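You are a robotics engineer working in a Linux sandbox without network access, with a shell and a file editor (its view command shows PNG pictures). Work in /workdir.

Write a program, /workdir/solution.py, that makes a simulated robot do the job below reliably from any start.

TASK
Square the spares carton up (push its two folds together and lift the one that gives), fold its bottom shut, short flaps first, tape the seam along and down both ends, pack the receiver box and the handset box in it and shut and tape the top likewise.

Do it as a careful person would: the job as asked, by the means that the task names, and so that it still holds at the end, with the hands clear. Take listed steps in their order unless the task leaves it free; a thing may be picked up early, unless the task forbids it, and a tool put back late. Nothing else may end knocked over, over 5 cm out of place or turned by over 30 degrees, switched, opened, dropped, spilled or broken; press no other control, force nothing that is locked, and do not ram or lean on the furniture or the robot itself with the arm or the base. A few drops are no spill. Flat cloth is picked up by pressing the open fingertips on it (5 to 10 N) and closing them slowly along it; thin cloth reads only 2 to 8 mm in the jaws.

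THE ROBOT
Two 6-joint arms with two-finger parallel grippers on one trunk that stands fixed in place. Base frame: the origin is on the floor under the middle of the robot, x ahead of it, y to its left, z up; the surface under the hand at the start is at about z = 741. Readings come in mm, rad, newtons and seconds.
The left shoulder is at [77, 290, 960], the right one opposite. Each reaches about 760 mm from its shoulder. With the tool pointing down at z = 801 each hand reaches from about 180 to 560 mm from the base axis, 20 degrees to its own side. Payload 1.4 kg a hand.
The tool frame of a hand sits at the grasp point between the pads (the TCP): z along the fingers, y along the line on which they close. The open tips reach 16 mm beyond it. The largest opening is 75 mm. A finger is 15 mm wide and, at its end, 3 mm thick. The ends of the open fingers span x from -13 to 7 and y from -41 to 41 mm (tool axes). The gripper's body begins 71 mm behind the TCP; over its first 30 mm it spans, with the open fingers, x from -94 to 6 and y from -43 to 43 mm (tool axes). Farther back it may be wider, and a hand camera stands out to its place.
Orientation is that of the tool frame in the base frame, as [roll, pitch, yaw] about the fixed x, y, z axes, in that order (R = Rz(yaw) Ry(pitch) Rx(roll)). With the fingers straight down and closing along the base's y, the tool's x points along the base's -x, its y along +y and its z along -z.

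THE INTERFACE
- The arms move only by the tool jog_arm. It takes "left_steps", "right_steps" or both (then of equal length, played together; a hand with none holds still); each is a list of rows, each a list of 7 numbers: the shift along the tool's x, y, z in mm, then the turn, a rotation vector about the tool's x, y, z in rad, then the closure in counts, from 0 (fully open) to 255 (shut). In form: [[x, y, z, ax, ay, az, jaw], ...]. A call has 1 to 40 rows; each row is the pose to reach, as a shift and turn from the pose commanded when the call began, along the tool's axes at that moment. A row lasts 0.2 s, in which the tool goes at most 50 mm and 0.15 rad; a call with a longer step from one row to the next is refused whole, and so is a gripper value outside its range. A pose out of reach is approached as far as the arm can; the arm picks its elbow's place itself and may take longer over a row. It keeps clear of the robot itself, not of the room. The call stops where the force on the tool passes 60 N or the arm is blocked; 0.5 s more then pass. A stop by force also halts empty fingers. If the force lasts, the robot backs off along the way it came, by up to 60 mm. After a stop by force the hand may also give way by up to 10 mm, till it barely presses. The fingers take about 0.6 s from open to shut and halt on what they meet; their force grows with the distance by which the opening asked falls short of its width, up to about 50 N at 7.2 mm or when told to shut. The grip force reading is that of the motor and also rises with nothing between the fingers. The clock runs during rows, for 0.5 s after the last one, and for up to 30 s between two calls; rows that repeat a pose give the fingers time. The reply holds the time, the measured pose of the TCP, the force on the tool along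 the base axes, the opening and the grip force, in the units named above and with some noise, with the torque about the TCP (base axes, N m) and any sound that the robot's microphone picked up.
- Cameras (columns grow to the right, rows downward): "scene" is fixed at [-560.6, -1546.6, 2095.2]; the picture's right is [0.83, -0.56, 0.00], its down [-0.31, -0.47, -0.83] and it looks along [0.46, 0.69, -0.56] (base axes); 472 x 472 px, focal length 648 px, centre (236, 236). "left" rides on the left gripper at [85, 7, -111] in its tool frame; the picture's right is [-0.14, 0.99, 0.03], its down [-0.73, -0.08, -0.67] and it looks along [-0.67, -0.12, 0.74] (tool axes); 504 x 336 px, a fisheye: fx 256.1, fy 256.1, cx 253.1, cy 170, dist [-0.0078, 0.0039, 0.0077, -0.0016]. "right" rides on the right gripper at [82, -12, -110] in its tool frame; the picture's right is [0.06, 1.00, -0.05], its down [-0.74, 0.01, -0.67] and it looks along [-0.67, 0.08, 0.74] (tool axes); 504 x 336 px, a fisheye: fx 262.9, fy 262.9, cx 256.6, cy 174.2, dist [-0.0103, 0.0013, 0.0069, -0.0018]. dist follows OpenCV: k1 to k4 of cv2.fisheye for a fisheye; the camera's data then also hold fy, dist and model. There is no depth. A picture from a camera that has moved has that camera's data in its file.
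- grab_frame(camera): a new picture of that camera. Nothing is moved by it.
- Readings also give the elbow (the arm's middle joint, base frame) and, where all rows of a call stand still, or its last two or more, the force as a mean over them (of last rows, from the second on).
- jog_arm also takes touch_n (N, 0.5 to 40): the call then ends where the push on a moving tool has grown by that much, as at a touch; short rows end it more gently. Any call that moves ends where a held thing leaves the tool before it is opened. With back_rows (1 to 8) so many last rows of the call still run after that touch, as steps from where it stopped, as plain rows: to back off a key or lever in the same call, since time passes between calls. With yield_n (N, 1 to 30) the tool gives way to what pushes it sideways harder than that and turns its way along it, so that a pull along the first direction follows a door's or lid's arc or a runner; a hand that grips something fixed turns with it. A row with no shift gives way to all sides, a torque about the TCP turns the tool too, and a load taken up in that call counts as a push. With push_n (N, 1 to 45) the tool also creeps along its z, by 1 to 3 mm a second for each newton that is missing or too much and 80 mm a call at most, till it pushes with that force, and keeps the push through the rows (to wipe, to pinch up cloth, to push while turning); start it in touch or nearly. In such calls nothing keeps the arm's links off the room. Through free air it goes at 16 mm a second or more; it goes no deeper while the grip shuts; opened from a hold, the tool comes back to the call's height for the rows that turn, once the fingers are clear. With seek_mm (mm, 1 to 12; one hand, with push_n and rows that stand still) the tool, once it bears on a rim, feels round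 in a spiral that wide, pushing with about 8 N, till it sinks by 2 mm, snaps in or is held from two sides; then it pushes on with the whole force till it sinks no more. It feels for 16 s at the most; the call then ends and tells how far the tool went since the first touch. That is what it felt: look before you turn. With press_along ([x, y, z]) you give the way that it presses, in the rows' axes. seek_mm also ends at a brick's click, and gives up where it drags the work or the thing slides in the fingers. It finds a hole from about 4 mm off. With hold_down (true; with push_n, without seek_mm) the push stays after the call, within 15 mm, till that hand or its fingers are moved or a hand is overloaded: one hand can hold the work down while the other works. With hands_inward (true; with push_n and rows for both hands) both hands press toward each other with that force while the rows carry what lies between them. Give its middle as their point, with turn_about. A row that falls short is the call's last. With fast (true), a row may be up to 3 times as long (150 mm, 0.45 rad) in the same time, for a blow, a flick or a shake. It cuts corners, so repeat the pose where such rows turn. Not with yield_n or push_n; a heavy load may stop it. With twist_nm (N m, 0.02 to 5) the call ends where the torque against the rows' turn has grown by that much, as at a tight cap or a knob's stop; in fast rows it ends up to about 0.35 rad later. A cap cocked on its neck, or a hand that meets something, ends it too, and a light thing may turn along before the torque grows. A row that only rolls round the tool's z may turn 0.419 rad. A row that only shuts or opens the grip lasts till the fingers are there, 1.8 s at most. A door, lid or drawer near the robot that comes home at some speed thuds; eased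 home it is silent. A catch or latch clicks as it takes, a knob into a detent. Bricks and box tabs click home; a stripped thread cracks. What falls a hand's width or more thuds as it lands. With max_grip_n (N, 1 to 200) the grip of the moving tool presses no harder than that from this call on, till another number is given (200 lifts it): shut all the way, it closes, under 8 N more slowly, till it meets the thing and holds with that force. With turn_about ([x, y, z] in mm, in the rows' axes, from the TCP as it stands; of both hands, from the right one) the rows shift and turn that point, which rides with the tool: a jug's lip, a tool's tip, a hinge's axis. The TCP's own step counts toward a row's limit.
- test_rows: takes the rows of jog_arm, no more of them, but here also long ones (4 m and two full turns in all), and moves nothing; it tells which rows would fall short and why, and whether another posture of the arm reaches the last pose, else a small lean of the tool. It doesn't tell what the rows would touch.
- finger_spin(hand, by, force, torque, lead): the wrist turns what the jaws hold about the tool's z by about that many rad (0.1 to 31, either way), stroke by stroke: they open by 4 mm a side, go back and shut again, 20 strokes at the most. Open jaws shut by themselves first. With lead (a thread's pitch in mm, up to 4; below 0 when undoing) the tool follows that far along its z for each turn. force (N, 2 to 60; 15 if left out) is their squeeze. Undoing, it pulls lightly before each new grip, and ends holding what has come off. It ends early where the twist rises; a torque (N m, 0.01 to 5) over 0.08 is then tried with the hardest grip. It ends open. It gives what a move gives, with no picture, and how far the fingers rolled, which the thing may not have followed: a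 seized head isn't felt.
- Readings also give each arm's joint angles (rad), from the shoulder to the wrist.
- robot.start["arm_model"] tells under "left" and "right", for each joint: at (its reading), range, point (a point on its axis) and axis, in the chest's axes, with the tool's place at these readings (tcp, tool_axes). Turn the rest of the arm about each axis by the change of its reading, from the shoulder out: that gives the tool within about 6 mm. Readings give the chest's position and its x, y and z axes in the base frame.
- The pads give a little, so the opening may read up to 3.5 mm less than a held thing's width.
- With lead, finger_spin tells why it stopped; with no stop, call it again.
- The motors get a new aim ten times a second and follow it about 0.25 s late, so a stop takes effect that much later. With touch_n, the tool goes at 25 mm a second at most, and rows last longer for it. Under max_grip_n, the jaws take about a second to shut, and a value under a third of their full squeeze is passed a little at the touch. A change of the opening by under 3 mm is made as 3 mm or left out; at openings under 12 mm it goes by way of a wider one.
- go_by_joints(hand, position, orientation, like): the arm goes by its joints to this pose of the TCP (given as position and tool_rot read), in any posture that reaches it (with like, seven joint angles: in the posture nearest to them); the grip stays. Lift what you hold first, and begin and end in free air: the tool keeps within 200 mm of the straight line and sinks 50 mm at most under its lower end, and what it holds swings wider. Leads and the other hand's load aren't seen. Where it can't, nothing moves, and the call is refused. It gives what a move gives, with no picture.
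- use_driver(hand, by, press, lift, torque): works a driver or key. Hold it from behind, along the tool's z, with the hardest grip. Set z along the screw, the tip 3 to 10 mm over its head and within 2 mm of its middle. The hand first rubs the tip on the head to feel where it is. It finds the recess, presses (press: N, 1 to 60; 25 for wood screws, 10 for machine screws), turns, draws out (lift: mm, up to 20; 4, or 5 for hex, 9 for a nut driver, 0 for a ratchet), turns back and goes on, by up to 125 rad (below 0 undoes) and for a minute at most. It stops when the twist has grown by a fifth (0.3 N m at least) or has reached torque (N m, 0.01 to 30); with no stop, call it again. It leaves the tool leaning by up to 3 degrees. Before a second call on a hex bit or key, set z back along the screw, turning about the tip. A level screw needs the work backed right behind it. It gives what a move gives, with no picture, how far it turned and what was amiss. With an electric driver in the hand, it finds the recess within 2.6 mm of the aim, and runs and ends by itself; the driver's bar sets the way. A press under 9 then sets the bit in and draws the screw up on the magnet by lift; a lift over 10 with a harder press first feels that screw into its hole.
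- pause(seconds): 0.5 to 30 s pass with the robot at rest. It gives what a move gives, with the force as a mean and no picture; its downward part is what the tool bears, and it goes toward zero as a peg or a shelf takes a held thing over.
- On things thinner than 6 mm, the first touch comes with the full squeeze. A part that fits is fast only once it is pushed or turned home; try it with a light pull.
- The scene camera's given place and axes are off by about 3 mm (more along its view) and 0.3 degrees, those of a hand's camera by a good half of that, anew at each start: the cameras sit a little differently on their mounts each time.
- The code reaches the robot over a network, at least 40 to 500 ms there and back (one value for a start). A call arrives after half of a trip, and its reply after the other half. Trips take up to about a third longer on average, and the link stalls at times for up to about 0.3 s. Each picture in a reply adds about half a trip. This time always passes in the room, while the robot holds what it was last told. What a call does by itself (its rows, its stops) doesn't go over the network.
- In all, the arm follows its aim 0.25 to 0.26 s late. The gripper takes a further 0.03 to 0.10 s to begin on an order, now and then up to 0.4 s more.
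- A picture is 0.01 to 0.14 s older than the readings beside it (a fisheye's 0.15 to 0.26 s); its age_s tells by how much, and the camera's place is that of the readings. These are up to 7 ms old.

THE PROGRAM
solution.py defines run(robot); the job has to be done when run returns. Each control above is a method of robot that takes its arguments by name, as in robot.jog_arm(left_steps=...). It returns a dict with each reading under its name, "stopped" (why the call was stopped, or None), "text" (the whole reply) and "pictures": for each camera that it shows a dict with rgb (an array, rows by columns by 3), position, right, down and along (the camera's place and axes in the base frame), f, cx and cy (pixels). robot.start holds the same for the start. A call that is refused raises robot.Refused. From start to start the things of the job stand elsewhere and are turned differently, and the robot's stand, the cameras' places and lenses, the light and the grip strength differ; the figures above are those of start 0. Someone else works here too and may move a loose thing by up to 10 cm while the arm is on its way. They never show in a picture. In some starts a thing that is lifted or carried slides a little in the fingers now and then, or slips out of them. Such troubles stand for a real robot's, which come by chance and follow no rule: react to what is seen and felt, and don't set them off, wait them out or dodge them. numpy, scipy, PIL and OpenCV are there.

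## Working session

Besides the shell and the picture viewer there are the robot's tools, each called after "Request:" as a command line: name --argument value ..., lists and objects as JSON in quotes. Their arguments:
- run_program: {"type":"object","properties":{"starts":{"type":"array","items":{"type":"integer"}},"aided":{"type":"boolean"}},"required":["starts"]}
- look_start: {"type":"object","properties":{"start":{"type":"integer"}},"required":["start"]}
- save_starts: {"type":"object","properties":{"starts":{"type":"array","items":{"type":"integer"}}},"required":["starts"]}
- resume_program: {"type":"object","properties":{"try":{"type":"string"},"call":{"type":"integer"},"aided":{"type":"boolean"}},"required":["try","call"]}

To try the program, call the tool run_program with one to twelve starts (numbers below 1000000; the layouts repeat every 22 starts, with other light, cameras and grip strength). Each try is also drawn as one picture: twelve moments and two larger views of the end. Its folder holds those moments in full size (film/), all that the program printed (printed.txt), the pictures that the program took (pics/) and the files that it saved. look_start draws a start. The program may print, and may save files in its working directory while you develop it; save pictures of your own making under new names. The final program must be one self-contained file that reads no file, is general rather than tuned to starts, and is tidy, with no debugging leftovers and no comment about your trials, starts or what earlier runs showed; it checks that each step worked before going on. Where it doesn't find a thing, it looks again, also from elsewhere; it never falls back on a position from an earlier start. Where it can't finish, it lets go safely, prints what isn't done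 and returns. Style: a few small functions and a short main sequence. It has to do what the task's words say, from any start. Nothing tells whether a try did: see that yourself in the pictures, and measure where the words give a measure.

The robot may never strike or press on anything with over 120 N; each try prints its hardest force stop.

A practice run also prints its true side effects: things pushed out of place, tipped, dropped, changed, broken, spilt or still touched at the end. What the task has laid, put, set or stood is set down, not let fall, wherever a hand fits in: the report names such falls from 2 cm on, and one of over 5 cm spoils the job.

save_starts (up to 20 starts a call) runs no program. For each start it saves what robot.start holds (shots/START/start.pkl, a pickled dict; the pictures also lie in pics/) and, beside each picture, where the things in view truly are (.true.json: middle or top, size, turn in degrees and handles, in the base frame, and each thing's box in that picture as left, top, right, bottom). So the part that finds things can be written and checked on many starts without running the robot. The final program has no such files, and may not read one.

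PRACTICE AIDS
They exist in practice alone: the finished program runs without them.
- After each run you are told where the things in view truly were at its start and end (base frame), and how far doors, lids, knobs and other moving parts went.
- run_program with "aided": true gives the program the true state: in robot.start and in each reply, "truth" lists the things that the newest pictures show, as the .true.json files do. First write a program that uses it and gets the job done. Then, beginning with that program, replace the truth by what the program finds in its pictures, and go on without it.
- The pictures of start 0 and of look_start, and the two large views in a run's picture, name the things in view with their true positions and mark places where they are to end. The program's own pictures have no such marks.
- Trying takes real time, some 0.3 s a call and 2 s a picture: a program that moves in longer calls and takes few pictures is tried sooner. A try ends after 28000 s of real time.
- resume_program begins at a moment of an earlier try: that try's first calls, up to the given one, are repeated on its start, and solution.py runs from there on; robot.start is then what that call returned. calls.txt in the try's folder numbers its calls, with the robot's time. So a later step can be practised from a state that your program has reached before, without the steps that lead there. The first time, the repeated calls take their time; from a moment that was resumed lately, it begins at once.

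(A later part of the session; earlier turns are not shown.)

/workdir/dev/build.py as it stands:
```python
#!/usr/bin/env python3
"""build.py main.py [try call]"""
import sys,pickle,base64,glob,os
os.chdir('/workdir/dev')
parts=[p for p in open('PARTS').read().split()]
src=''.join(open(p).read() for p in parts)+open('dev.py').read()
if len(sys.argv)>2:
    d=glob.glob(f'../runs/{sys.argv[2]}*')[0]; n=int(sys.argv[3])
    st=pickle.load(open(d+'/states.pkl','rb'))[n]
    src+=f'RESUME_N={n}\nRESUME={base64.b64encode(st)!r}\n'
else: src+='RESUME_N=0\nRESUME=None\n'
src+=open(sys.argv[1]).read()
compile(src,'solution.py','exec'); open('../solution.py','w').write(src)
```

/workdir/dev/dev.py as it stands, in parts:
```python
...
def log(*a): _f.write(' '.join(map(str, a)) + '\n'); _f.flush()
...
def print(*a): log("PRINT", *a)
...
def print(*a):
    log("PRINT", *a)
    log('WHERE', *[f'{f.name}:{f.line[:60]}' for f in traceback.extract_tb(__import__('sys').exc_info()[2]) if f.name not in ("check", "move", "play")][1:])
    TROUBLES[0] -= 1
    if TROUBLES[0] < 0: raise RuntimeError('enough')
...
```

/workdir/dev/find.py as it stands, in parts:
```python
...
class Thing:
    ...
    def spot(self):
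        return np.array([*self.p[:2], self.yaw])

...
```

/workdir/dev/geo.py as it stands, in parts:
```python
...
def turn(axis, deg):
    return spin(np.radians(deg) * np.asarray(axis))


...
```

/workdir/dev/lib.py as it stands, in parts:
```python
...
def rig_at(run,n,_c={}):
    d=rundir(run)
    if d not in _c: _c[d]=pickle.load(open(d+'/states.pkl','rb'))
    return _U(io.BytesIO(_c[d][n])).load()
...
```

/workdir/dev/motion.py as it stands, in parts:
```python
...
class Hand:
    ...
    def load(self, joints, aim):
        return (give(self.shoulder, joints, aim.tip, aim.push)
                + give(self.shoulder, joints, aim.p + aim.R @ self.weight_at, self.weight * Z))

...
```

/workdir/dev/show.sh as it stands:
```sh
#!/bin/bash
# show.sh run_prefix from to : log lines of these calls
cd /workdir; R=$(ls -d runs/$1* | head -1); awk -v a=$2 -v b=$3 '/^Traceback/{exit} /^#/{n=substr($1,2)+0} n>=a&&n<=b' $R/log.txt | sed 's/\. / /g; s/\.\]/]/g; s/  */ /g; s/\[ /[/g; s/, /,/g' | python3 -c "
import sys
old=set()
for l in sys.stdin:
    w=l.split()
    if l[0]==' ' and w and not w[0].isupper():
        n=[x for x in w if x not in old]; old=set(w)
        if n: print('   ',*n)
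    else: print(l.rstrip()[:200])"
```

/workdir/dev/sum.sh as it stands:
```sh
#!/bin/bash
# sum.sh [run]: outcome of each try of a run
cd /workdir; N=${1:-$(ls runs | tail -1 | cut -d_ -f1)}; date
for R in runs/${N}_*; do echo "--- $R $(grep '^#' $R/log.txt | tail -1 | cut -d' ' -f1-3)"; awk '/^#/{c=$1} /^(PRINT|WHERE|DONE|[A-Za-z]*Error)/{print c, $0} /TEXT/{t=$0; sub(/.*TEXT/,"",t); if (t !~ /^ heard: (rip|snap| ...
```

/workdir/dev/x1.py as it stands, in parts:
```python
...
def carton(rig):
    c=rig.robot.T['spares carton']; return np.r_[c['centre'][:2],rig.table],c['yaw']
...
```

```bash
cd /workdir && bash dev/sum.sh 094 | grep -v "stops so far: [0-9]*, the hardest at [0-9]* N$" | cut -c1-200
```

```text
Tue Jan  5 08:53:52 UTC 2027
--- runs/094_start21 #603 release 1530
#321 lay_in  stopped in row 6 (left hand): the held thing left the tool; the commanded pose is now the measured one
#322 PRINT Trouble: a move was stopped.
#322 WHERE pack:lay_in(rig, box, 2 * before - 1) lay_in:rig.move({left: left.aim.shifted(210 * Z)})
#477 PRINT Trouble: the tape gun has slipped in the fingers.
#477 WHERE tape:lay_tape(rig, top, seat) lay_tape:check(np.linalg.norm(slip) < 3.2, "the tape gun has slipped 
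#603 DONE
--- runs/094_start25 #752 lay_in 1823
#271 PRINT Trouble: the carton does not slide.
#271 WHERE slide:raise Trouble("the carton does not slide")
#449 PRINT Trouble: the handset box does not go in.
#449 WHERE pack:lay_in(rig, box, 2 * before - 1) lay_in:raise Trouble(f"the {box.name} does not go in")
#525 PRINT Trouble: the handset box does not go in.
#525 WHERE pack:lay_in(rig, box, 2 * before - 1) lay_in:raise Trouble(f"the {box.name} does not go in")
#601 PRINT Trouble: the handset box does not go in.
#601 WHERE pack:lay_in(rig, box, 2 * before - 1) lay_in:raise Trouble(f"the {box.name} does not go in")
#676 PRINT Trouble: the handset box does not go in.
#676 WHERE pack:lay_in(rig, box, 2 * before - 1) lay_in:raise Trouble(f"the {box.name} does not go in")
#752 PRINT Trouble: the handset box does not go in.
#752 WHERE pack:lay_in(rig, box, 2 * before - 1) lay_in:raise Trouble(f"the {box.name} does not go in")
--- runs/094_start47 #626 lay_in 1401
#336 PRINT Trouble: the handset box does not go in.
#336 WHERE pack:lay_in(rig, box, 2 * before - 1) lay_in:raise Trouble(f"the {box.name} does not go in")
#412 PRINT Trouble: the handset box does not go in.
#412 WHERE pack:lay_in(rig, box, 2 * before - 1) lay_in:raise Trouble(f"the {box.name} does not go in")
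#488 PRINT Trouble: the handset box does not go in.
#488 WHERE pack:lay_in(rig, box, 2 * before - 1) lay_in:raise Trouble(f"the {box.name} does not go in")
#555 PRINT Trouble: the fingers do not get round the handset box.
#555 WHERE pack:lay_in(rig, box, 2 * before - 1) lay_in:take(rig, left, box, grip) take:check(hand.off() < 15, f"the fingers do not get round the {t
#626 PRINT Trouble: the handset box does not go in.
#626 WHERE pack:lay_in(rig, box, 2 * before - 1) lay_in:raise Trouble(f"the {box.name} does not go in")
--- runs/094_start50 #485 release 1495
#485 DONE
--- runs/094_start66 #441 release 1205
#441 DONE
--- runs/094_start68 #446 release 1214
#446 DONE
--- runs/094_start69 #453 release 1245
#453 DONE
--- runs/094_start71 #526 take 1137
#57 carry  stopped in row 4 (left hand): the held thing left the tool; the commanded pose is now the measured one
#58 PRINT Trouble: a move was stopped.
#58 WHERE park:carry(rig, rig.left, box, free_spot(rig, box, near)) carry:rig.move({hand: hand.aim.shifted(70 * Z)})
#123 carry  stopped in row 4 (left hand): the held thing left the tool; the commanded pose is now the measured one
#124 PRINT Trouble: a move was stopped.
#124 WHERE park:carry(rig, rig.left, box, free_spot(rig, box, near)) carry:rig.move({hand: hand.aim.shifted(70 * Z)})
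#189 carry  stopped in row 4 (left hand): the held thing left the tool; the commanded pose is now the measured one
#190 PRINT Trouble: a move was stopped.
#190 WHERE park:carry(rig, rig.left, box, free_spot(rig, box, near)) carry:rig.move({hand: hand.aim.shifted(70 * Z)})
#255 carry  stopped in row 4 (left hand): the held thing left the tool; the commanded pose is now the measured one
#256 PRINT Trouble: a move was stopped.
#256 WHERE park:carry(rig, rig.left, box, free_spot(rig, box, near)) carry:rig.move({hand: hand.aim.shifted(70 * Z)})
#352 PRINT Trouble: the fingers do not get round the tape gun.
#352 WHERE move_gun:carry(rig, right, gun, within_reach(right, gun, spot)) carry:take(rig, hand, thing, lambda: aims()[0]) take:check(hand.off() < 15, f"the fingers do not get round the {t
#410 PRINT Trouble: the fingers do not get round the tape gun.
#410 WHERE move_gun:carry(rig, right, gun, within_reach(right, gun, spot)) carry:take(rig, hand, thing, lambda: aims()[0]) take:check(hand.off() < 15, f"the fingers do not get round the {t
#468 PRINT Trouble: the fingers do not get round the tape gun.
#468 WHERE move_gun:carry(rig, right, gun, within_reach(right, gun, spot)) carry:take(rig, hand, thing, lambda: aims()[0]) take:check(hand.off() < 15, f"the fingers do not get round the {t
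#526 PRINT Trouble: the fingers do not get round the tape gun.
#526 WHERE move_gun:carry(rig, right, gun, within_reach(right, gun, spot)) carry:take(rig, hand, thing, lambda: aims()[0]) take:check(hand.off() < 15, f"the fingers do not get round the {t
#526 RuntimeError: enough
--- runs/094_start72 #485 release 1445
#485 DONE
--- runs/094_start73 #604 release 1643
#203 PRINT Trouble: the tape gun has slipped in the fingers.
#203 WHERE tape:lay_tape(rig, top, seat) lay_tape:check(np.linalg.norm(slip) < 3.2, "the tape gun has slipped 
#478 PRINT Trouble: the tape gun has slipped in the fingers.
#478 WHERE tape:lay_tape(rig, top, seat) lay_tape:check(np.linalg.norm(slip) < 3.2, "the tape gun has slipped 
#604 DONE
--- runs/094_start75 #441 release 1257
#441 DONE
--- runs/094_start81 #498 release 1376
#67 PRINT Trouble: the fingers do not get round the handset box.
#67 WHERE park:carry(rig, rig.left, box, free_spot(rig, box, near)) carry:take(rig, hand, thing, lambda: aims()[0]) take:check(hand.off() < 15, f"the fingers do not get round the {t
#498 DONE
```

```bash
cd /workdir; bash dev/show.sh 094_start47 300 336 | grep -vE "see_carton" | cut -c1-140; echo; bash dev/show.sh 094_start25 413 449 | grep -vE "see_carton" | cut -c1-140
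```

```text
#300 take 788 L [434 213 908] e [-1 1 0] w75
 SEEN receiver box [489.9 214.2] 1.4 err [5.9 4.2] -1.6 clarity 0.94
#302 take 790 L [474 214 885] e [-3 2 0] w75
#303 take 792 L [490 214 772] e [2 0 2] w75
#304 take 796 L [490 214 772] e [2 0 1] w53
#305 lay_in 798 L [490 214 982] e [1 1 5] w53
    lB=95 lT=-34 lW=92 rB=92 rT=-36 rW=92 spa[565,-7,797]y-84t90 rec[486,210,974]y3t5 han[507,319,759]y-175t0 blu[489,-554,773]y49t0
 SEEN carton [496.8 -11.3] -86.0 err [3.8 1.7] -2.2 clarity 0.95
#308 lay_in 808 L [498 -21 982] e [2 -2 9] w53
    rec[513,-32,976]y-86t23
#309 lay_in 811 L [498 -21 842] e [5 -4 8] w53
    rec[515,-32,835]y-85t13
#310 lay_in 813 L [454 -24 830] e [2 -3 8] w53
    spa[562,-10,800]y-85t91 rec[467,-37,821]y-86t10
#311 lay_in 815 L [454 -24 781] e [4 -5 17] w53 f [0 0 -4]
    spa[563,-10,797]y-85t90 rec[470,-39,780]y-86t10
#312 lay_in 816 L [454 -24 781] e [7 -5 10] w62 f [-1 0 -2]
    lB=92 lT=-39 spa[563,-11,797]y-85t90 rec[471,-41,771]y-85t1
#313 lay_in 822 L [498 -21 982] e [0 0 3] w62
    lT=-34 spa[554,-21,797]y-90t90 rec[461,-44,771]y-91t1
 SEEN carton [485.4 -18.6] -91.7 err [3.9 0.9] -2.0 clarity 0.97
 SEEN carton [485.6 -18.7] -91.9 err [4.1 0.8] -2.2 clarity 0.97
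#324 take 840 L [462 320 908] e [-1 1 0] w75
    lB=92 lW=92
 SEEN handset box [518 324.8] 2.9 err [11 5.8] -2.1 clarity 0.94
#326 take 842 L [502 324 885] e [-2 1 1] w75
#327 take 844 L [518 325 772] e [3 2 2] w75
    rW=92
#328 take 847 L [518 325 772] e [3 2 1] w50
    han[507,321,759]y-175t0
#329 lay_in 850 L [518 325 982] e [1 2 7] w50 f [0 0 -2]
    han[509,322,973]y-175t6
    han[509,322,972]y-175t6
 SEEN carton [485.9 -17.4] -91.8 err [4.4 2.1] -2.1 clarity 0.95
#332 lay_in 858 L [486 -27 982] e [1 -4 9] w50
    rW=92 han[496,-35,975]y88t23
#333 lay_in 861 L [486 -27 842] e [2 -2 10] w50 f [0 0 -2]
    han[498,-31,834]y90t11
#334 lay_in 862 L [530 -29 830] e [-3 -2 5] w50
    spa[566,-21,795]y-90t78 rec[470,-43,789]y-92t12 han[539,-31,819]y90t20
#335 lay_in 864 L [530 -29 781] e [0 -3 43] w50 f [6 -2 -11]
    bT=-4 spa[570,-21,794]y-90t74 rec[473,-43,795]y-92t16 han[543,-32,811]y91t22
#336 lay_in 870 L [486 -27 982] e [1 -1 3] w50
    spa[562,-21,797]y-90t90 rec[470,-43,770]y-91t0 han[497,-30,970]y89t24
PRINT Trouble: the handset box does not go in.
WHERE pack:lay_in(rig,box,2 * before - 1) lay_in:raise Trouble(f"the {box.name} does not go in")

#413 take 1150 L [426 215 908] e [0 1 0] w75
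 SEEN receiver box [483.8 214 ] 0.0 err [5.8 4 ] -2.0 clarity 0.93
#415 take 1152 L [468 214 886] e [-3 1 0] w75
#416 take 1155 L [484 214 772] e [1 1 2] w75
#417 take 1158 L [484 214 772] e [2 0 0] w54
    lB=93 lT=-31 lW=92 rB=91 rT=-36 rW=92 spa[561,-9,797]y-87t90 rec[478,209,762]y2t0 han[502,319,759]y-176t0 blu[489,-548,773]y49t0
#418 lay_in 1161 L [484 214 982] e [1 1 5] w54
    rec[479,210,975]y2t4
    rec[479,210,974]y2t4
 SEEN carton [493 -12.9] -89.2 err [4.5 -1.9] -1.7 clarity 0.93
#421 lay_in 1171 L [493 -23 982] e [-2 -1 -2] w54
    rec[503,-32,965]y-90t21
#422 lay_in 1174 L [493 -23 842] e [-4 0 0] w54
    rec[502,-29,825]y-88t9
#423 lay_in 1176 L [449 -24 830] e [-1 2 -1] w54
    spa[556,-12,803]y-88t93 rec[458,-30,812]y-89t10
#424 lay_in 1178 L [449 -24 781] e [5 -4 10] w54 f [0 0 -2]
    lT=-32 spa[559,-12,797]y-88t90 rec[465,-35,776]y-89t6
#425 lay_in 1179 L [449 -24 781] e [6 -4 7] w62
    lT=-36 spa[556,-16,797]y-90t90 rec[464,-36,770]y-89t0
#426 lay_in 1185 L [493 -23 982] e [-1 0 -3] w62
    lT=-31 spa[554,-16,797]y-90t90 rec[462,-36,770]y-89t0
 SEEN carton [486.6 -15.4] -91.8 err [4.6 -1.4] -1.8 clarity 0.95
 SEEN carton [487.1 -15.1] -92.1 err [5.1 -1.1] -2.1 clarity 0.95
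#437 take 1204 L [455 321 908] e [-1 -1 -1] w75
    lW=92 rW=92
 SEEN handset box [513.3 325.2] 1.7 err [11.3 6.2] -2.3 clarity 0.94
#439 take 1206 L [498 325 886] e [-2 2 1] w75
#440 take 1208 L [513 325 772] e [-1 1 1] w75
#441 take 1212 L [513 325 772] e [4 1 1] w49
    han[502,322,759]y-176t0
#442 lay_in 1215 L [513 325 982] e [0 2 6] w49
    han[501,323,971]y-176t6
 SEEN carton [487.8 -14.3] -92.2 err [5.8 -0.3] -2.2 clarity 0.94
#445 lay_in 1222 L [487 -24 982] e [1 -1 4] w49
    rW=92 han[500,-28,969]y88t22
#446 lay_in 1226 L [487 -24 842] e [-1 -1 5] w49
    han[498,-25,829]y89t10
#447 lay_in 1228 L [531 -26 830] e [-16 3 -6] w49 f [3 -1 -1]
    spa[556,-16,797]y-91t90 rec[464,-34,770]y-91t0 han[526,-23,807]y89t16
#448 lay_in 1229 L [531 -26 781] e [-16 -1 16] w49 f [6 -2 -7]
    spa[559,-16,797]y-92t89 rec[466,-33,772]y-91t1 han[529,-27,780]y88t16
#449 lay_in 1235 L [487 -24 982] e [-1 0 -1] w49
    spa[559,-16,797]y-92t90 rec[466,-33,770]y-91t0 han[497,-25,963]y88t22
PRINT Trouble: the handset box does not go in.
WHERE pack:lay_in(rig,box,2 * before - 1) lay_in:raise Trouble(f"the {box.name} does not go in")
```

```bash
cd /workdir && bash dev/show.sh 094_start71 50 58 | cut -c1-140; bash dev/show.sh 094_start71 117 123 | cut -c1-140; bash dev/show.sh 094_start71 315 324 | cut -c1-140; bash dev/show.sh 094_start71 346 353 | cut -c1-140;  bash dev/show.sh 094_start71 405 410 | cut -c1-140; echo; bash dev/show.sh 094_start81 62 68 | cut -c1-140
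```

```text
#51 carry 123 R [326 -363 1049] e [1 1 1] w0
#52 take 129 L [643 135 905] e [1 -1 2] w75
 SEEN handset box [665.6 88 ] 45.3 err [2.6 -1 ] -0.7 clarity 0.94
#54 take 132 L [633 98 873] e [0 -1 3] w75
#55 take 135 L [666 88 764] e [1 0 4] w75
#56 take 138 L [666 88 764] e [3 0 6] w57
    spa[544,-252,740]y-98t0 rec[484,-12,757]y19t0 han[665,88,755]y-134t3
#57 carry 140 L [666 88 834] e [7 -2 -1] w36 f [-3 0 2] TEXT stopped in row 4 (left hand): the held thing left the tool; the commanded pose 
    han[667,86,754]y-134t0
#58 anchor 141
PRINT Trouble: a move was stopped.
WHERE park:carry(rig,rig.left,box,free_spot(rig,box,near)) carry:rig.move({hand: hand.aim.shifted(70 * Z)})
#117 carry 260 R [326 -363 1049] e [-3 0 0] w0
#118 take 266 L [634 159 898] e [1 -2 3] w75
 SEEN handset box [651.2 95.7] 50.0 err [1.2 -1.3] -0.0 clarity 0.93
#120 take 269 L [628 116 874] e [1 -1 2] w75
#121 take 272 L [651 96 764] e [1 1 3] w75
#122 take 275 L [651 96 764] e [4 -1 6] w57
    spa[544,-252,740]y-98t0 rec[484,-12,757]y19t0 han[654,94,755]y-129t2
#123 carry 278 L [651 96 834] e [7 -3 -6] w28 f [-4 0 3] TEXT stopped in row 4 (left hand): the held thing left the tool; the commanded pose
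    han[654,93,754]y-129t0
#315 carry 674 R [326 -363 1049] e [-11 3 -13] w0 f [0 0 7]
#316 take 680 L [608 167 903] e [-1 -1 2] w75
 SEEN handset box [610.4 119.5] 46.4 err [1.4 0.5] -1.6 clarity 0.92
#318 take 683 L [601 128 878] e [0 -1 1] w75
#319 take 686 L [610 119 764] e [2 -2 3] w75
#320 take 689 L [610 119 764] e [1 -1 -2] w53
    spa[544,-252,740]y-98t0 rec[484,-12,757]y19t0 han[609,119,756]y-133t5
#321 carry 691 L [610 119 834] e [2 -3 11] w53 f [1 0 -2]
    han[607,119,838]y-133t6
#322 put 696 L [455 350 834] e [-1 1 0] w53
    han[451,348,826]y0t3
#323 put 698 L [455 350 762] e [1 3 3] w53
    han[454,349,758]y1t3
#324 release 700 L [455 350 764] e [0 3 0] w75
    han[454,349,754]y1t0
#348 carry 770 L [324 370 1052] e [-1 1 1] w0
#349 take 776 R [488 -622 851] e [-17 12 -31] w75 f [-3 3 8]
    spa[459,20,740]y-88t0 rec[616,389,757]y1t0 han[454,349,754]y1t0 blu[642,-653,767]y-19t0
 SEEN tape gun [645.8 -655.7] -19.0 err [3.8 -2.7] 0.0 clarity 0.91
#351 take 778 R [538 -637 854] e [-18 14 -35] w75 f [-4 3 7]
#352 take 781 R [593 -656 760] e [-22 11 -11] w74
PRINT Trouble: the fingers do not get round the tape gun.
WHERE move_gun:carry(rig,right,gun,within_reach(right,gun,spot)) carry:take(rig,hand,thing,lambda: aims()[0]) take:check(hand.off() < 15,f"t
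#406 carry 891 L [324 370 1052] e [-1 2 0] w1
#407 take 895 R [488 -624 851] e [-16 12 -30] w75 f [-3 2 7]
    spa[459,20,740]y-88t0 rec[616,389,757]y1t0 han[454,349,754]y1t0 blu[642,-653,767]y-19t0
 SEEN tape gun [643.9 -656.6] -19.4 err [1.9 -3.6] -0.4 clarity 0.93
#409 take 898 R [537 -637 854] e [-18 14 -34] w75 f [-4 3 7]
#410 take 900 R [591 -656 760] e [-21 9 -11] w75
PRINT Trouble: the fingers do not get round the tape gun.
WHERE move_gun:carry(rig,right,gun,within_reach(right,gun,spot)) carry:take(rig,hand,thing,lambda: aims()[0]) take:check(hand.off() < 15,f"t

#63 carry 140 R [310 -372 1053] e [-1 -1 0] w0
#64 take 144 L [420 126 908] e [-1 -3 1] w75
 SEEN handset box [457.1 123.9] -5.5 err [0.1 1.9] 0.5 clarity 0.93
#66 take 146 L [457 124 878] e [-1 -2 2] w75
#67 take 149 L [457 124 763] e [0 -2 18] w75 f [1 0 -6]
    spa[449,-185,737]y-76t0 rec[423,351,754]y-180t0 han[447,64,751]y177t0 blu[523,-564,764]y6t0
PRINT Trouble: the fingers do not get round the handset box.
WHERE park:carry(rig,rig.left,box,free_spot(rig,box,near)) carry:take(rig,hand,thing,lambda: aims()[0]) take:check(hand.off() < 15,f"the fin
```

```bash
cd /workdir/dev && cat > t28.py <<'E'
"""where the boxes end in the carton (v), and off at the descents"""
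from lib import *
import re
for d in sorted(sum((glob.glob(f'/workdir/runs/{a}_*') for a in sys.argv[1:]),[])):
    L=open(d+'/log.txt').read().split('\n'); rec=pickle.load(open(d+'/rec.pkl','rb')); r=d.split('/')[-1]
    calls=[int(l.split()[0][1:]) for l in L if re.match(r'#\d+ lay_in',l)]; out=[]; T={}
    for k,name,rr,p in rec:
        now={t['name']:t for t in rr.get('truth',[])}; T.update(now)
        if k in calls:
            rig=rig_at(r,k); h=rig.left
            if h.aim.p[2]<rig.table+50:
                c=T['spares carton']; C=turn(Z,c['yaw']); mid=c['centre']-70*C[:,1]
                if h.weight: out.append(f"| at {rig.carton.spot.round()} lean {np.degrees(np.arcsin(h.now().R[:,2]@C[:,1])):.0f} e{((h.now().p-h.aim.p)@C).round().astype(int)} t{c['tilt']}")
                else: out.append(' '.join(f"{n[0]}{((now[n]['centre']-mid)@C)[:2].round().astype(int)}" for n in ('receiver box','handset box') if n in now and np.linalg.norm((now[n]['centre']-mid)[:2])<90))
    print(r[2:3]+r[9:],*out[:4])
E
python3 t28.py 090 091 094 | sed 's/\. / /g; s/\.\]/]/g; s/  */ /g; s/\[ /[/g'; grep -E "^#[0-9]+ carry .* R \[ 326" ../runs/094_start71/log.txt | cut -c1-100
```

```text
010 | at [469 -10 -88] lean -11 e[5 0 11] t90 r[18 -27] | at [462 -6 -88] lean 15 e[5 1 15] t90 r[19 -40] h[13 39]
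021 | at [468 -6 -91] lean -13 e[4 1 7] t90 r[14 -29] | at [453 -3 -90] lean 15 e[2 1 6] t90 r[13 -34] h[8 38]
025 | at [561 -8 -88] lean 5 e[5 4 20] t90 | at [549 -22 -95] lean 7 e[3 0 19] t90 | at [530 -35 -104] lean 6 e[2 3 16] t90 r[7 -7]
044 | at [467 -12 -88] lean -14 e[5 3 2] t90 r[13 -33] | at [450 -10 -87] lean 16 e[2 2 5] t90 r[12 -36] h[14 38]
046 | at [468 -10 -90] lean -14 e[3 3 6] t90 r[18 -34] | at [454 -7 -88] lean 16 e[3 1 10] t90 r[19 -34] h[18 41]
049 | at [471 -8 -90] lean -13 e[1 7 4] t90 r[12 -30] | at [457 -3 -88] lean 16 e[-1 2 6] t90 r[11 -42] h[8 37]
051 | at [467 -6 -88] lean -13 e[3 1 6] t90 r[19 -31] | at [455 -5 -87] lean 16 e[4 1 8] t90 r[19 -32] h[12 40]
053 | at [469 -10 -91] lean -14 e[4 2 6] t90 r[18 -36] | at [456 -7 -88] lean 15 e[3 -3 10] t90 r[18 -37] h[14 41]
055 | at [473 -10 -88] lean -9 e[5 3 8] t90 r[18 -19] | at [465 -12 -89] lean 15 e[4 1 13] t90 r[19 -31] h[18 38]
057 | at [470 -12 -88] lean -12 e[5 5 12] t91 r[15 -36] | at [456 -10 -88] lean 15 e[2 0 11] t90 r[15 -35] h[19 40]
058 | at [474 -6 -91] lean -13 e[3 1 5] t90 r[12 -32] | at [459 -3 -89] lean 16 e[0 0 4] t90 r[13 -43] h[9 35]
061 | at [474 -9 -91] lean -12 e[6 2 9] t90 r[17 -29] | at [457 -6 -90] lean 16 e[2 1 6] t90 r[17 -38] h[11 36]
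121
125
147 | at [465 -13 -84] lean -10 e[6 2 12] t90 r[19 -29] | at [463 -14 -85] lean 13 e[4 -11 16] t87 | at [474 -13 -86] lean 14 e[4 -13 16] t88
150
160 | at [468 -12 -90] lean -13 e[2 0 5] t90 r[22 -30] | at [451 -12 -89] lean 15 e[0 -2 4] t90 r[20 -37] h[14 37]
164 | at [472 -7 -91] lean -14 e[2 2 6] t90 r[14 -34] | at [458 -4 -89] lean 16 e[2 1 6] t90 r[15 -35] h[15 39]
167 | at [472 -8 -91] lean -14 e[0 0 3] t90 r[13 -31] | at [458 -8 -90] lean 16 e[3 1 6] t90 r[13 -33] h[17 41]
170 | at [468 -14 -90] lean -10 e[4 3 8] t91 r[19 -34] | at [459 -16 -91] lean 14 e[1 -3 12] t88 r[17 -37] h[11 41]
174 | at [469 -9 -90] lean -12 e[2 1 7] t90 r[17 -28] | at [456 -6 -90] lean 16 e[3 3 12] t90 r[18 -40] h[15 39]
178 | at [470 -7 -91] lean -14 e[4 3 9] t90 r[8 -34] | at [458 -4 -90] lean 16 e[2 -1 7] t90 r[8 -35] h[5 39]
181 | at [432 -9 -91] lean -13 e[6 4 8] t93 r[15 -31] | at [421 -8 -90] lean 15 e[2 -4 6] t88 r[15 -41] h[13 37]
185 | at [464 -13 -90] lean -14 e[5 1 6] t90 r[22 -36] | at [449 -11 -89] lean 16 e[2 3 6] t90 r[21 -37] h[16 44]
421 | at [467 -9 -91] lean -13 e[6 1 6] t90 r[18 -27] | at [454 -8 -91] lean 15 e[3 0 5] t90 r[17 -37] h[14 38]
425 | at [493 -13 -89] lean -6 e[4 4 10] t90 r[20 -22] | at [488 -14 -92] lean 15 e[2 -16 16] t89 | at [493 -13 -94] lean 14 e[3 -17 16] t88
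447 | at [497 -11 -86] lean -6 e[5 4 17] t90 r[22 -24] | at [486 -17 -92] lean 18 e[3 0 43] t74 | at [495 -16 -93] lean 18 e[5 -7 29] t79
450 | at [479 -9 -86] lean -9 e[5 2 9] t90 r[22 -24] | at [466 -9 -86] lean 15 e[5 0 15] t90 r[23 -33] h[18 40]
466 | at [470 -14 -89] lean -14 e[3 1 5] t90 r[20 -34] | at [454 -11 -86] lean 16 e[2 0 4] t90 r[19 -36] h[20 38]
468 | at [468 -9 -91] lean -14 e[3 3 5] t90 r[18 -33] | at [452 -6 -90] lean 16 e[2 3 6] t90 r[19 -39] h[12 36]
469 | at [495 -14 -86] lean -6 e[4 1 15] t90 r[27 -22] | at [483 -13 -88] lean 16 e[3 -1 17] t90 r[29 -31] h[18 40]
471
472 | at [487 -9 -87] lean -9 e[4 3 9] t90 r[20 -25] | at [471 -7 -86] lean 15 e[6 4 15] t90 r[23 -40] h[14 38]
473 | at [468 -12 -88] lean -12 e[4 3 8] t94 r[25 -33] | at [451 -9 -87] lean 15 e[2 0 7] t90 r[24 -34] h[18 38]
475 | at [470 -8 -89] lean -15 e[3 2 6] t90 r[17 -35] | at [455 -7 -87] lean 16 e[3 3 7] t90 r[17 -36] h[14 41]
481 | at [446 -12 -78] lean -14 e[3 2 6] t94 r[15 -33] | at [440 -11 -77] lean 15 e[2 -3 7] t88 r[15 -38] h[12 37]
#51 carry 123 R [ 326. -363. 1049.] e [1 1 1] w0
#117 carry 260 R [ 326. -363. 1049.] e [-3  0  0] w0
#183 carry 398 R [ 326. -363. 1049.] e [-5  0 -5] w0 f [0 0 3]
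#249 carry 536 R [ 326. -363. 1049.] e [-7  2 -9] w0 f [0 0 5]
#315 carry 674 R [ 326. -363. 1049.] e [-11   3 -13] w0 f [0 0 7]
#327 carry 706 R [ 326. -363. 1049.] e [-11   3 -13] w0 f [0 0 7]
```

```bash
cd /workdir; wc -l dev/*.py | tail -50; cat dev/PARTS; cat dev/all.sh; cat dev/motion.py
```

```text
   148 dev/handle.py
   484 dev/job.py
   280 dev/job_old.py
    39 dev/kin.py
    30 dev/layouts.py
    33 dev/lib.py
     3 dev/m.py
     2 dev/m_all.py
     6 dev/m_cal.py
    20 dev/m_long.py
    24 dev/m_square.py
    20 dev/m_tumble.py
   182 dev/motion.py
   135 dev/motion_old.py
    10 dev/plot.py
   155 dev/see.py
    23 dev/sheet.py
     3 dev/t.py
    18 dev/t1.py
    13 dev/t10.py
    17 dev/t11.py
    14 dev/t12.py
    18 dev/t13.py
    25 dev/t14.py
    16 dev/t15.py
    14 dev/t16.py
    18 dev/t17.py
    11 dev/t18.py
    13 dev/t19.py
    16 dev/t2.py
    15 dev/t20.py
    24 dev/t21.py
    12 dev/t22.py
    12 dev/t23.py
     7 dev/t24.py
    13 dev/t25.py
     3 dev/t26.py
    28 dev/t27.py
    15 dev/t28.py
    19 dev/t3.py
    16 dev/t4.py
     8 dev/t5.py
    34 dev/t6.py
    39 dev/t7.py
    31 dev/t8.py
    19 dev/t9.py
    31 dev/tapek.py
    61 dev/x1.py
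     7 dev/zoom.py
  3260 total
geo.py motion.py see.py find.py handle.py job.py
#!/bin/bash
# build the whole job with logging (no dry run)
cd /workdir; python3 dev/build.py ${1:-m_all.py} && python3 -m pyflakes solution.py 2>/dev/null | grep -i undefined; true


class Trouble(Exception):
    """A step did not work."""


def check(holds, trouble):
    if not holds:
        raise Trouble(trouble)


class Aim:
    """Where a hand is to be, how wide its jaws are, and with what force it pushes at a point of the tool."""

    def __init__(self, p, R, width, push=(0, 0, 0), at=(0, 0, 16)):
        self.p, self.R, self.width = np.array(p, float), R, width
        self.push, self.at = np.array(push, float), np.array(at, float)

    def but(self, **changes):
        return Aim(**{**vars(self), **changes})

    def shifted(self, by, **changes):
        return self.but(p=self.p + by, **changes)

    def back(self, mm, **changes):
        return self.shifted(-mm * self.R[:, 2], **changes)

    def toward(self, other, share):
        R = self.R @ spin(share * rotvec(self.R.T @ other.R))
        tip = self.p + self.R @ other.at
        return tip_at(tip + share * (other.tip - tip), R, self.width + share * (other.width - self.width),
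                      self.push + share * (other.push - self.push), other.at)

    @property
    def tip(self):
        return self.p + self.R @ self.at


def tip_at(point, R, width=0, push=(0, 0, 0), at=(0, 0, 16)):
    return Aim(point - R @ at, R, width, push, at)


def give(shoulder, joints, point, force):
    """How far (deg) the soft joints must be led ahead for the arm to exert this force at this point."""
    frames = links(shoulder, joints)
    axes = np.array([R @ axis for (_, R), axis in zip(frames, JOINT_AXES)])
    moments = np.cross(point - np.array([p for p, _ in frames]), force)
    return np.degrees((axes * moments).sum(1) / JOINT_STIFFNESS)


class Hand:
    """One arm. Aims are true poses: the errors of the joints' readings are allowed for here."""

    def __init__(self, rig, side):
        self.rig, self.side, self.sign = rig, side, 1 if side == "left" else -1
        self.shoulder = SHOULDER[side]
        self.zero, self.mount, self.trend = np.zeros(6), np.zeros(6), np.zeros(6)
        self.weight, self.weight_at, self.taken_at = 0.0, np.zeros(3), None
        self.commanded = self.reading()
        self.aim = Aim(*self.commanded, self.width())

    def reading(self):
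        state = self.rig.state
        R = Rotation.from_euler("xyz", state[self.side + "_tool_rot"]).as_matrix()
        return np.array(state[self.side + "_position"]), R

    def width(self):
        return self.rig.state[self.side + "_grip_width"]

    def joints(self, aim):
        return inverse(self.shoulder, aim.p, aim.R)[0]

    def room(self, aim):
        """The least room that the joints have to their limits (deg), or the hand to the trunk (mm), at this aim."""
        joints, beyond = inverse(self.shoulder, aim.p, aim.R)
        clear = (aim.p + HAND_BULGES @ aim.R.T - TRUNK_EDGE).max(1).min()
        return min(((joints - self.zero - JOINT_LIMITS.T) * [[1], [-1]]).min() - beyond, clear)

    def load(self, joints, aim):
        return (give(self.shoulder, joints, aim.tip, aim.push)
                + give(self.shoulder, joints, aim.p + aim.R @ self.weight_at, self.weight * Z))

    def slack(self, joints, aim):
        """By how much (deg) bending and play keep the joints behind their motors."""
        sag = JOINT_SAG * give(self.shoulder, joints, aim.p + aim.R @ HAND_MIDDLE, Z)
        return sag + JOINT_BENDING * self.load(joints, aim) + JOINT_PLAY * self.trend

    def true_joints(self, p, R):
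        """The joint angles that go with a reading of the tool's pose."""
        joints = inverse(SHOULDER[self.side], p, R)[0] + self.zero
        return joints - self.slack(joints, self.aim.but(p=p, R=R))

    def joints_now(self):
        return self.true_joints(*self.reading())

    def now(self):
        p, R = forward(self.shoulder, self.joints_now())
        return self.aim.but(p=p, R=R)

    def off(self):
        return np.linalg.norm(self.now().tip - self.aim.tip)

    def eased(self, aim, room=4):
        """The aim, leant about its tip by as little as gives the joints this much room."""
        for _ in range(30):
            if self.room(aim) >= room:
                break
            leans = [turn(unit(np.subtract(axis, 1)), 2) @ aim.R for axis in np.ndindex(3, 3, 3) if axis != (1, 1, 1)]
            aim = max((aim.but(p=aim.tip - R @ aim.at, R=R) for R in leans), key=self.room)
        return aim

    def command(self, aim):
        if self.room(aim) < 0:
            raise Trouble(f"the {self.side} hand cannot reach {aim.tip.round()} {self.joints(aim).round()}")
        joints = self.joints(aim)
        load = self.load(joints, aim)
        joints = joints - self.zero + self.slack(joints, aim) + load + self.trend * (JOINT_LAG + 0.05 * abs(load))
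        return forward(SHOULDER[self.side], np.clip(joints, JOINT_LIMITS[:, 0] + 1, JOINT_LIMITS[:, 1] - 1))

    def rows(self, aims):
        """The rows of one call that lead the hand through these aims."""
        (p0, R0), rows = self.commanded, []
        for aim in aims:
            self.trend = (self.trend + (5 * (self.joints(aim) - self.joints(self.aim))).clip(-1, 1)).clip(-1, 1)
            (p, R), (to_p, to_R), self.aim = self.commanded, self.command(aim), aim
            step = np.array([to_p - p, rotvec(R.T @ to_R)])
            step /= max(1, *np.linalg.norm(step, axis=1) / ROW_LIMITS)
            p, R = self.commanded = p + step[0], R @ spin(step[1])
            jaw = int(np.clip(round(255 * (1 - aim.width / 75)), 0, 255))
            rows.append([*(R0.T @ (p - p0)).tolist(), *rotvec(R0.T @ R).tolist(), jaw])
        return rows

    def anchor(self):
        """Command the pose that the hand has, so that the rows have a known origin."""
        self.aim = self.now().but(push=0 * Z)
        p, R = self.commanded = self.reading()
        self.rig.state = self.rig.robot.go_by_joints(
            hand=self.side, position=p.tolist(), orientation=Rotation.from_matrix(R).as_euler("xyz").tolist())


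class Rig:
    """Both arms, and what is known of the bench."""

    def __init__(self, robot):
        self.robot, self.state, self.heard, self.things = robot, robot.start, "", []
        self.hands = self.left, self.right = Hand(self, "left"), Hand(self, "right")

    def play(self, tracks, **options):
        """Send one row for each aim of the tracks, which are of equal length."""
        for first in range(0, len(next(iter(tracks.values()))), 40):
            rows = {hand.side + "_steps": hand.rows(aims[first:first + 40]) for hand, aims in tracks.items()}
            self.state = self.robot.jog_arm(**rows, **options)
            self.heard += self.state["text"].partition("heard:")[2].partition("\n")[0]
            if self.state["stopped"] or "short" in self.state["text"]:
                for hand in tracks:
                    hand.anchor()
                raise Trouble("a move was stopped")

    def move(self, paths, speed=100, rest=0):
        """Lead each hand through its aims (lists of equal length) in straight lines, at `speed` mm/s."""
        paths = {hand: [hand.aim, *map(hand.eased, np.ravel(way))] for hand, way in paths.items()}
        tracks = {hand: [] for hand in paths}
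        for leg in range(1, len(next(iter(paths.values())))):
            count = 1
            for hand, way in paths.items():
                (p0, R0), (p1, R1) = hand.command(way[leg - 1]), hand.command(way[leg])
                length = max(np.linalg.norm(p1 - p0), 280 * np.linalg.norm(rotvec(R0.T @ R1)))
                count = max(count, int(np.ceil(length / min(0.2 * speed, 32))))
            for hand, way in paths.items():
                tracks[hand] += [hand.eased(way[leg - 1].toward(way[leg], (i + 1) / count), 0) for i in range(count)]
        self.play({hand: track + track[-1:] * rest for hand, track in tracks.items()})

    def swing(self, aims, speed=160, rest=0):
        """Go to these aims through free air by turning each joint evenly."""
        paths = {hand: [] for hand in aims}
        for hand, aim in aims.items():
            start, end = hand.joints(hand.aim), hand.joints(hand.eased(aim))
            for share in (0.25, 0.5, 0.75):
                p, R = forward(hand.shoulder, start + share * (end - start))
                paths[hand].append(hand.aim.toward(aim, share).but(p=p, R=R))
            paths[hand].append(aim)
        self.move(paths, speed, rest)
```

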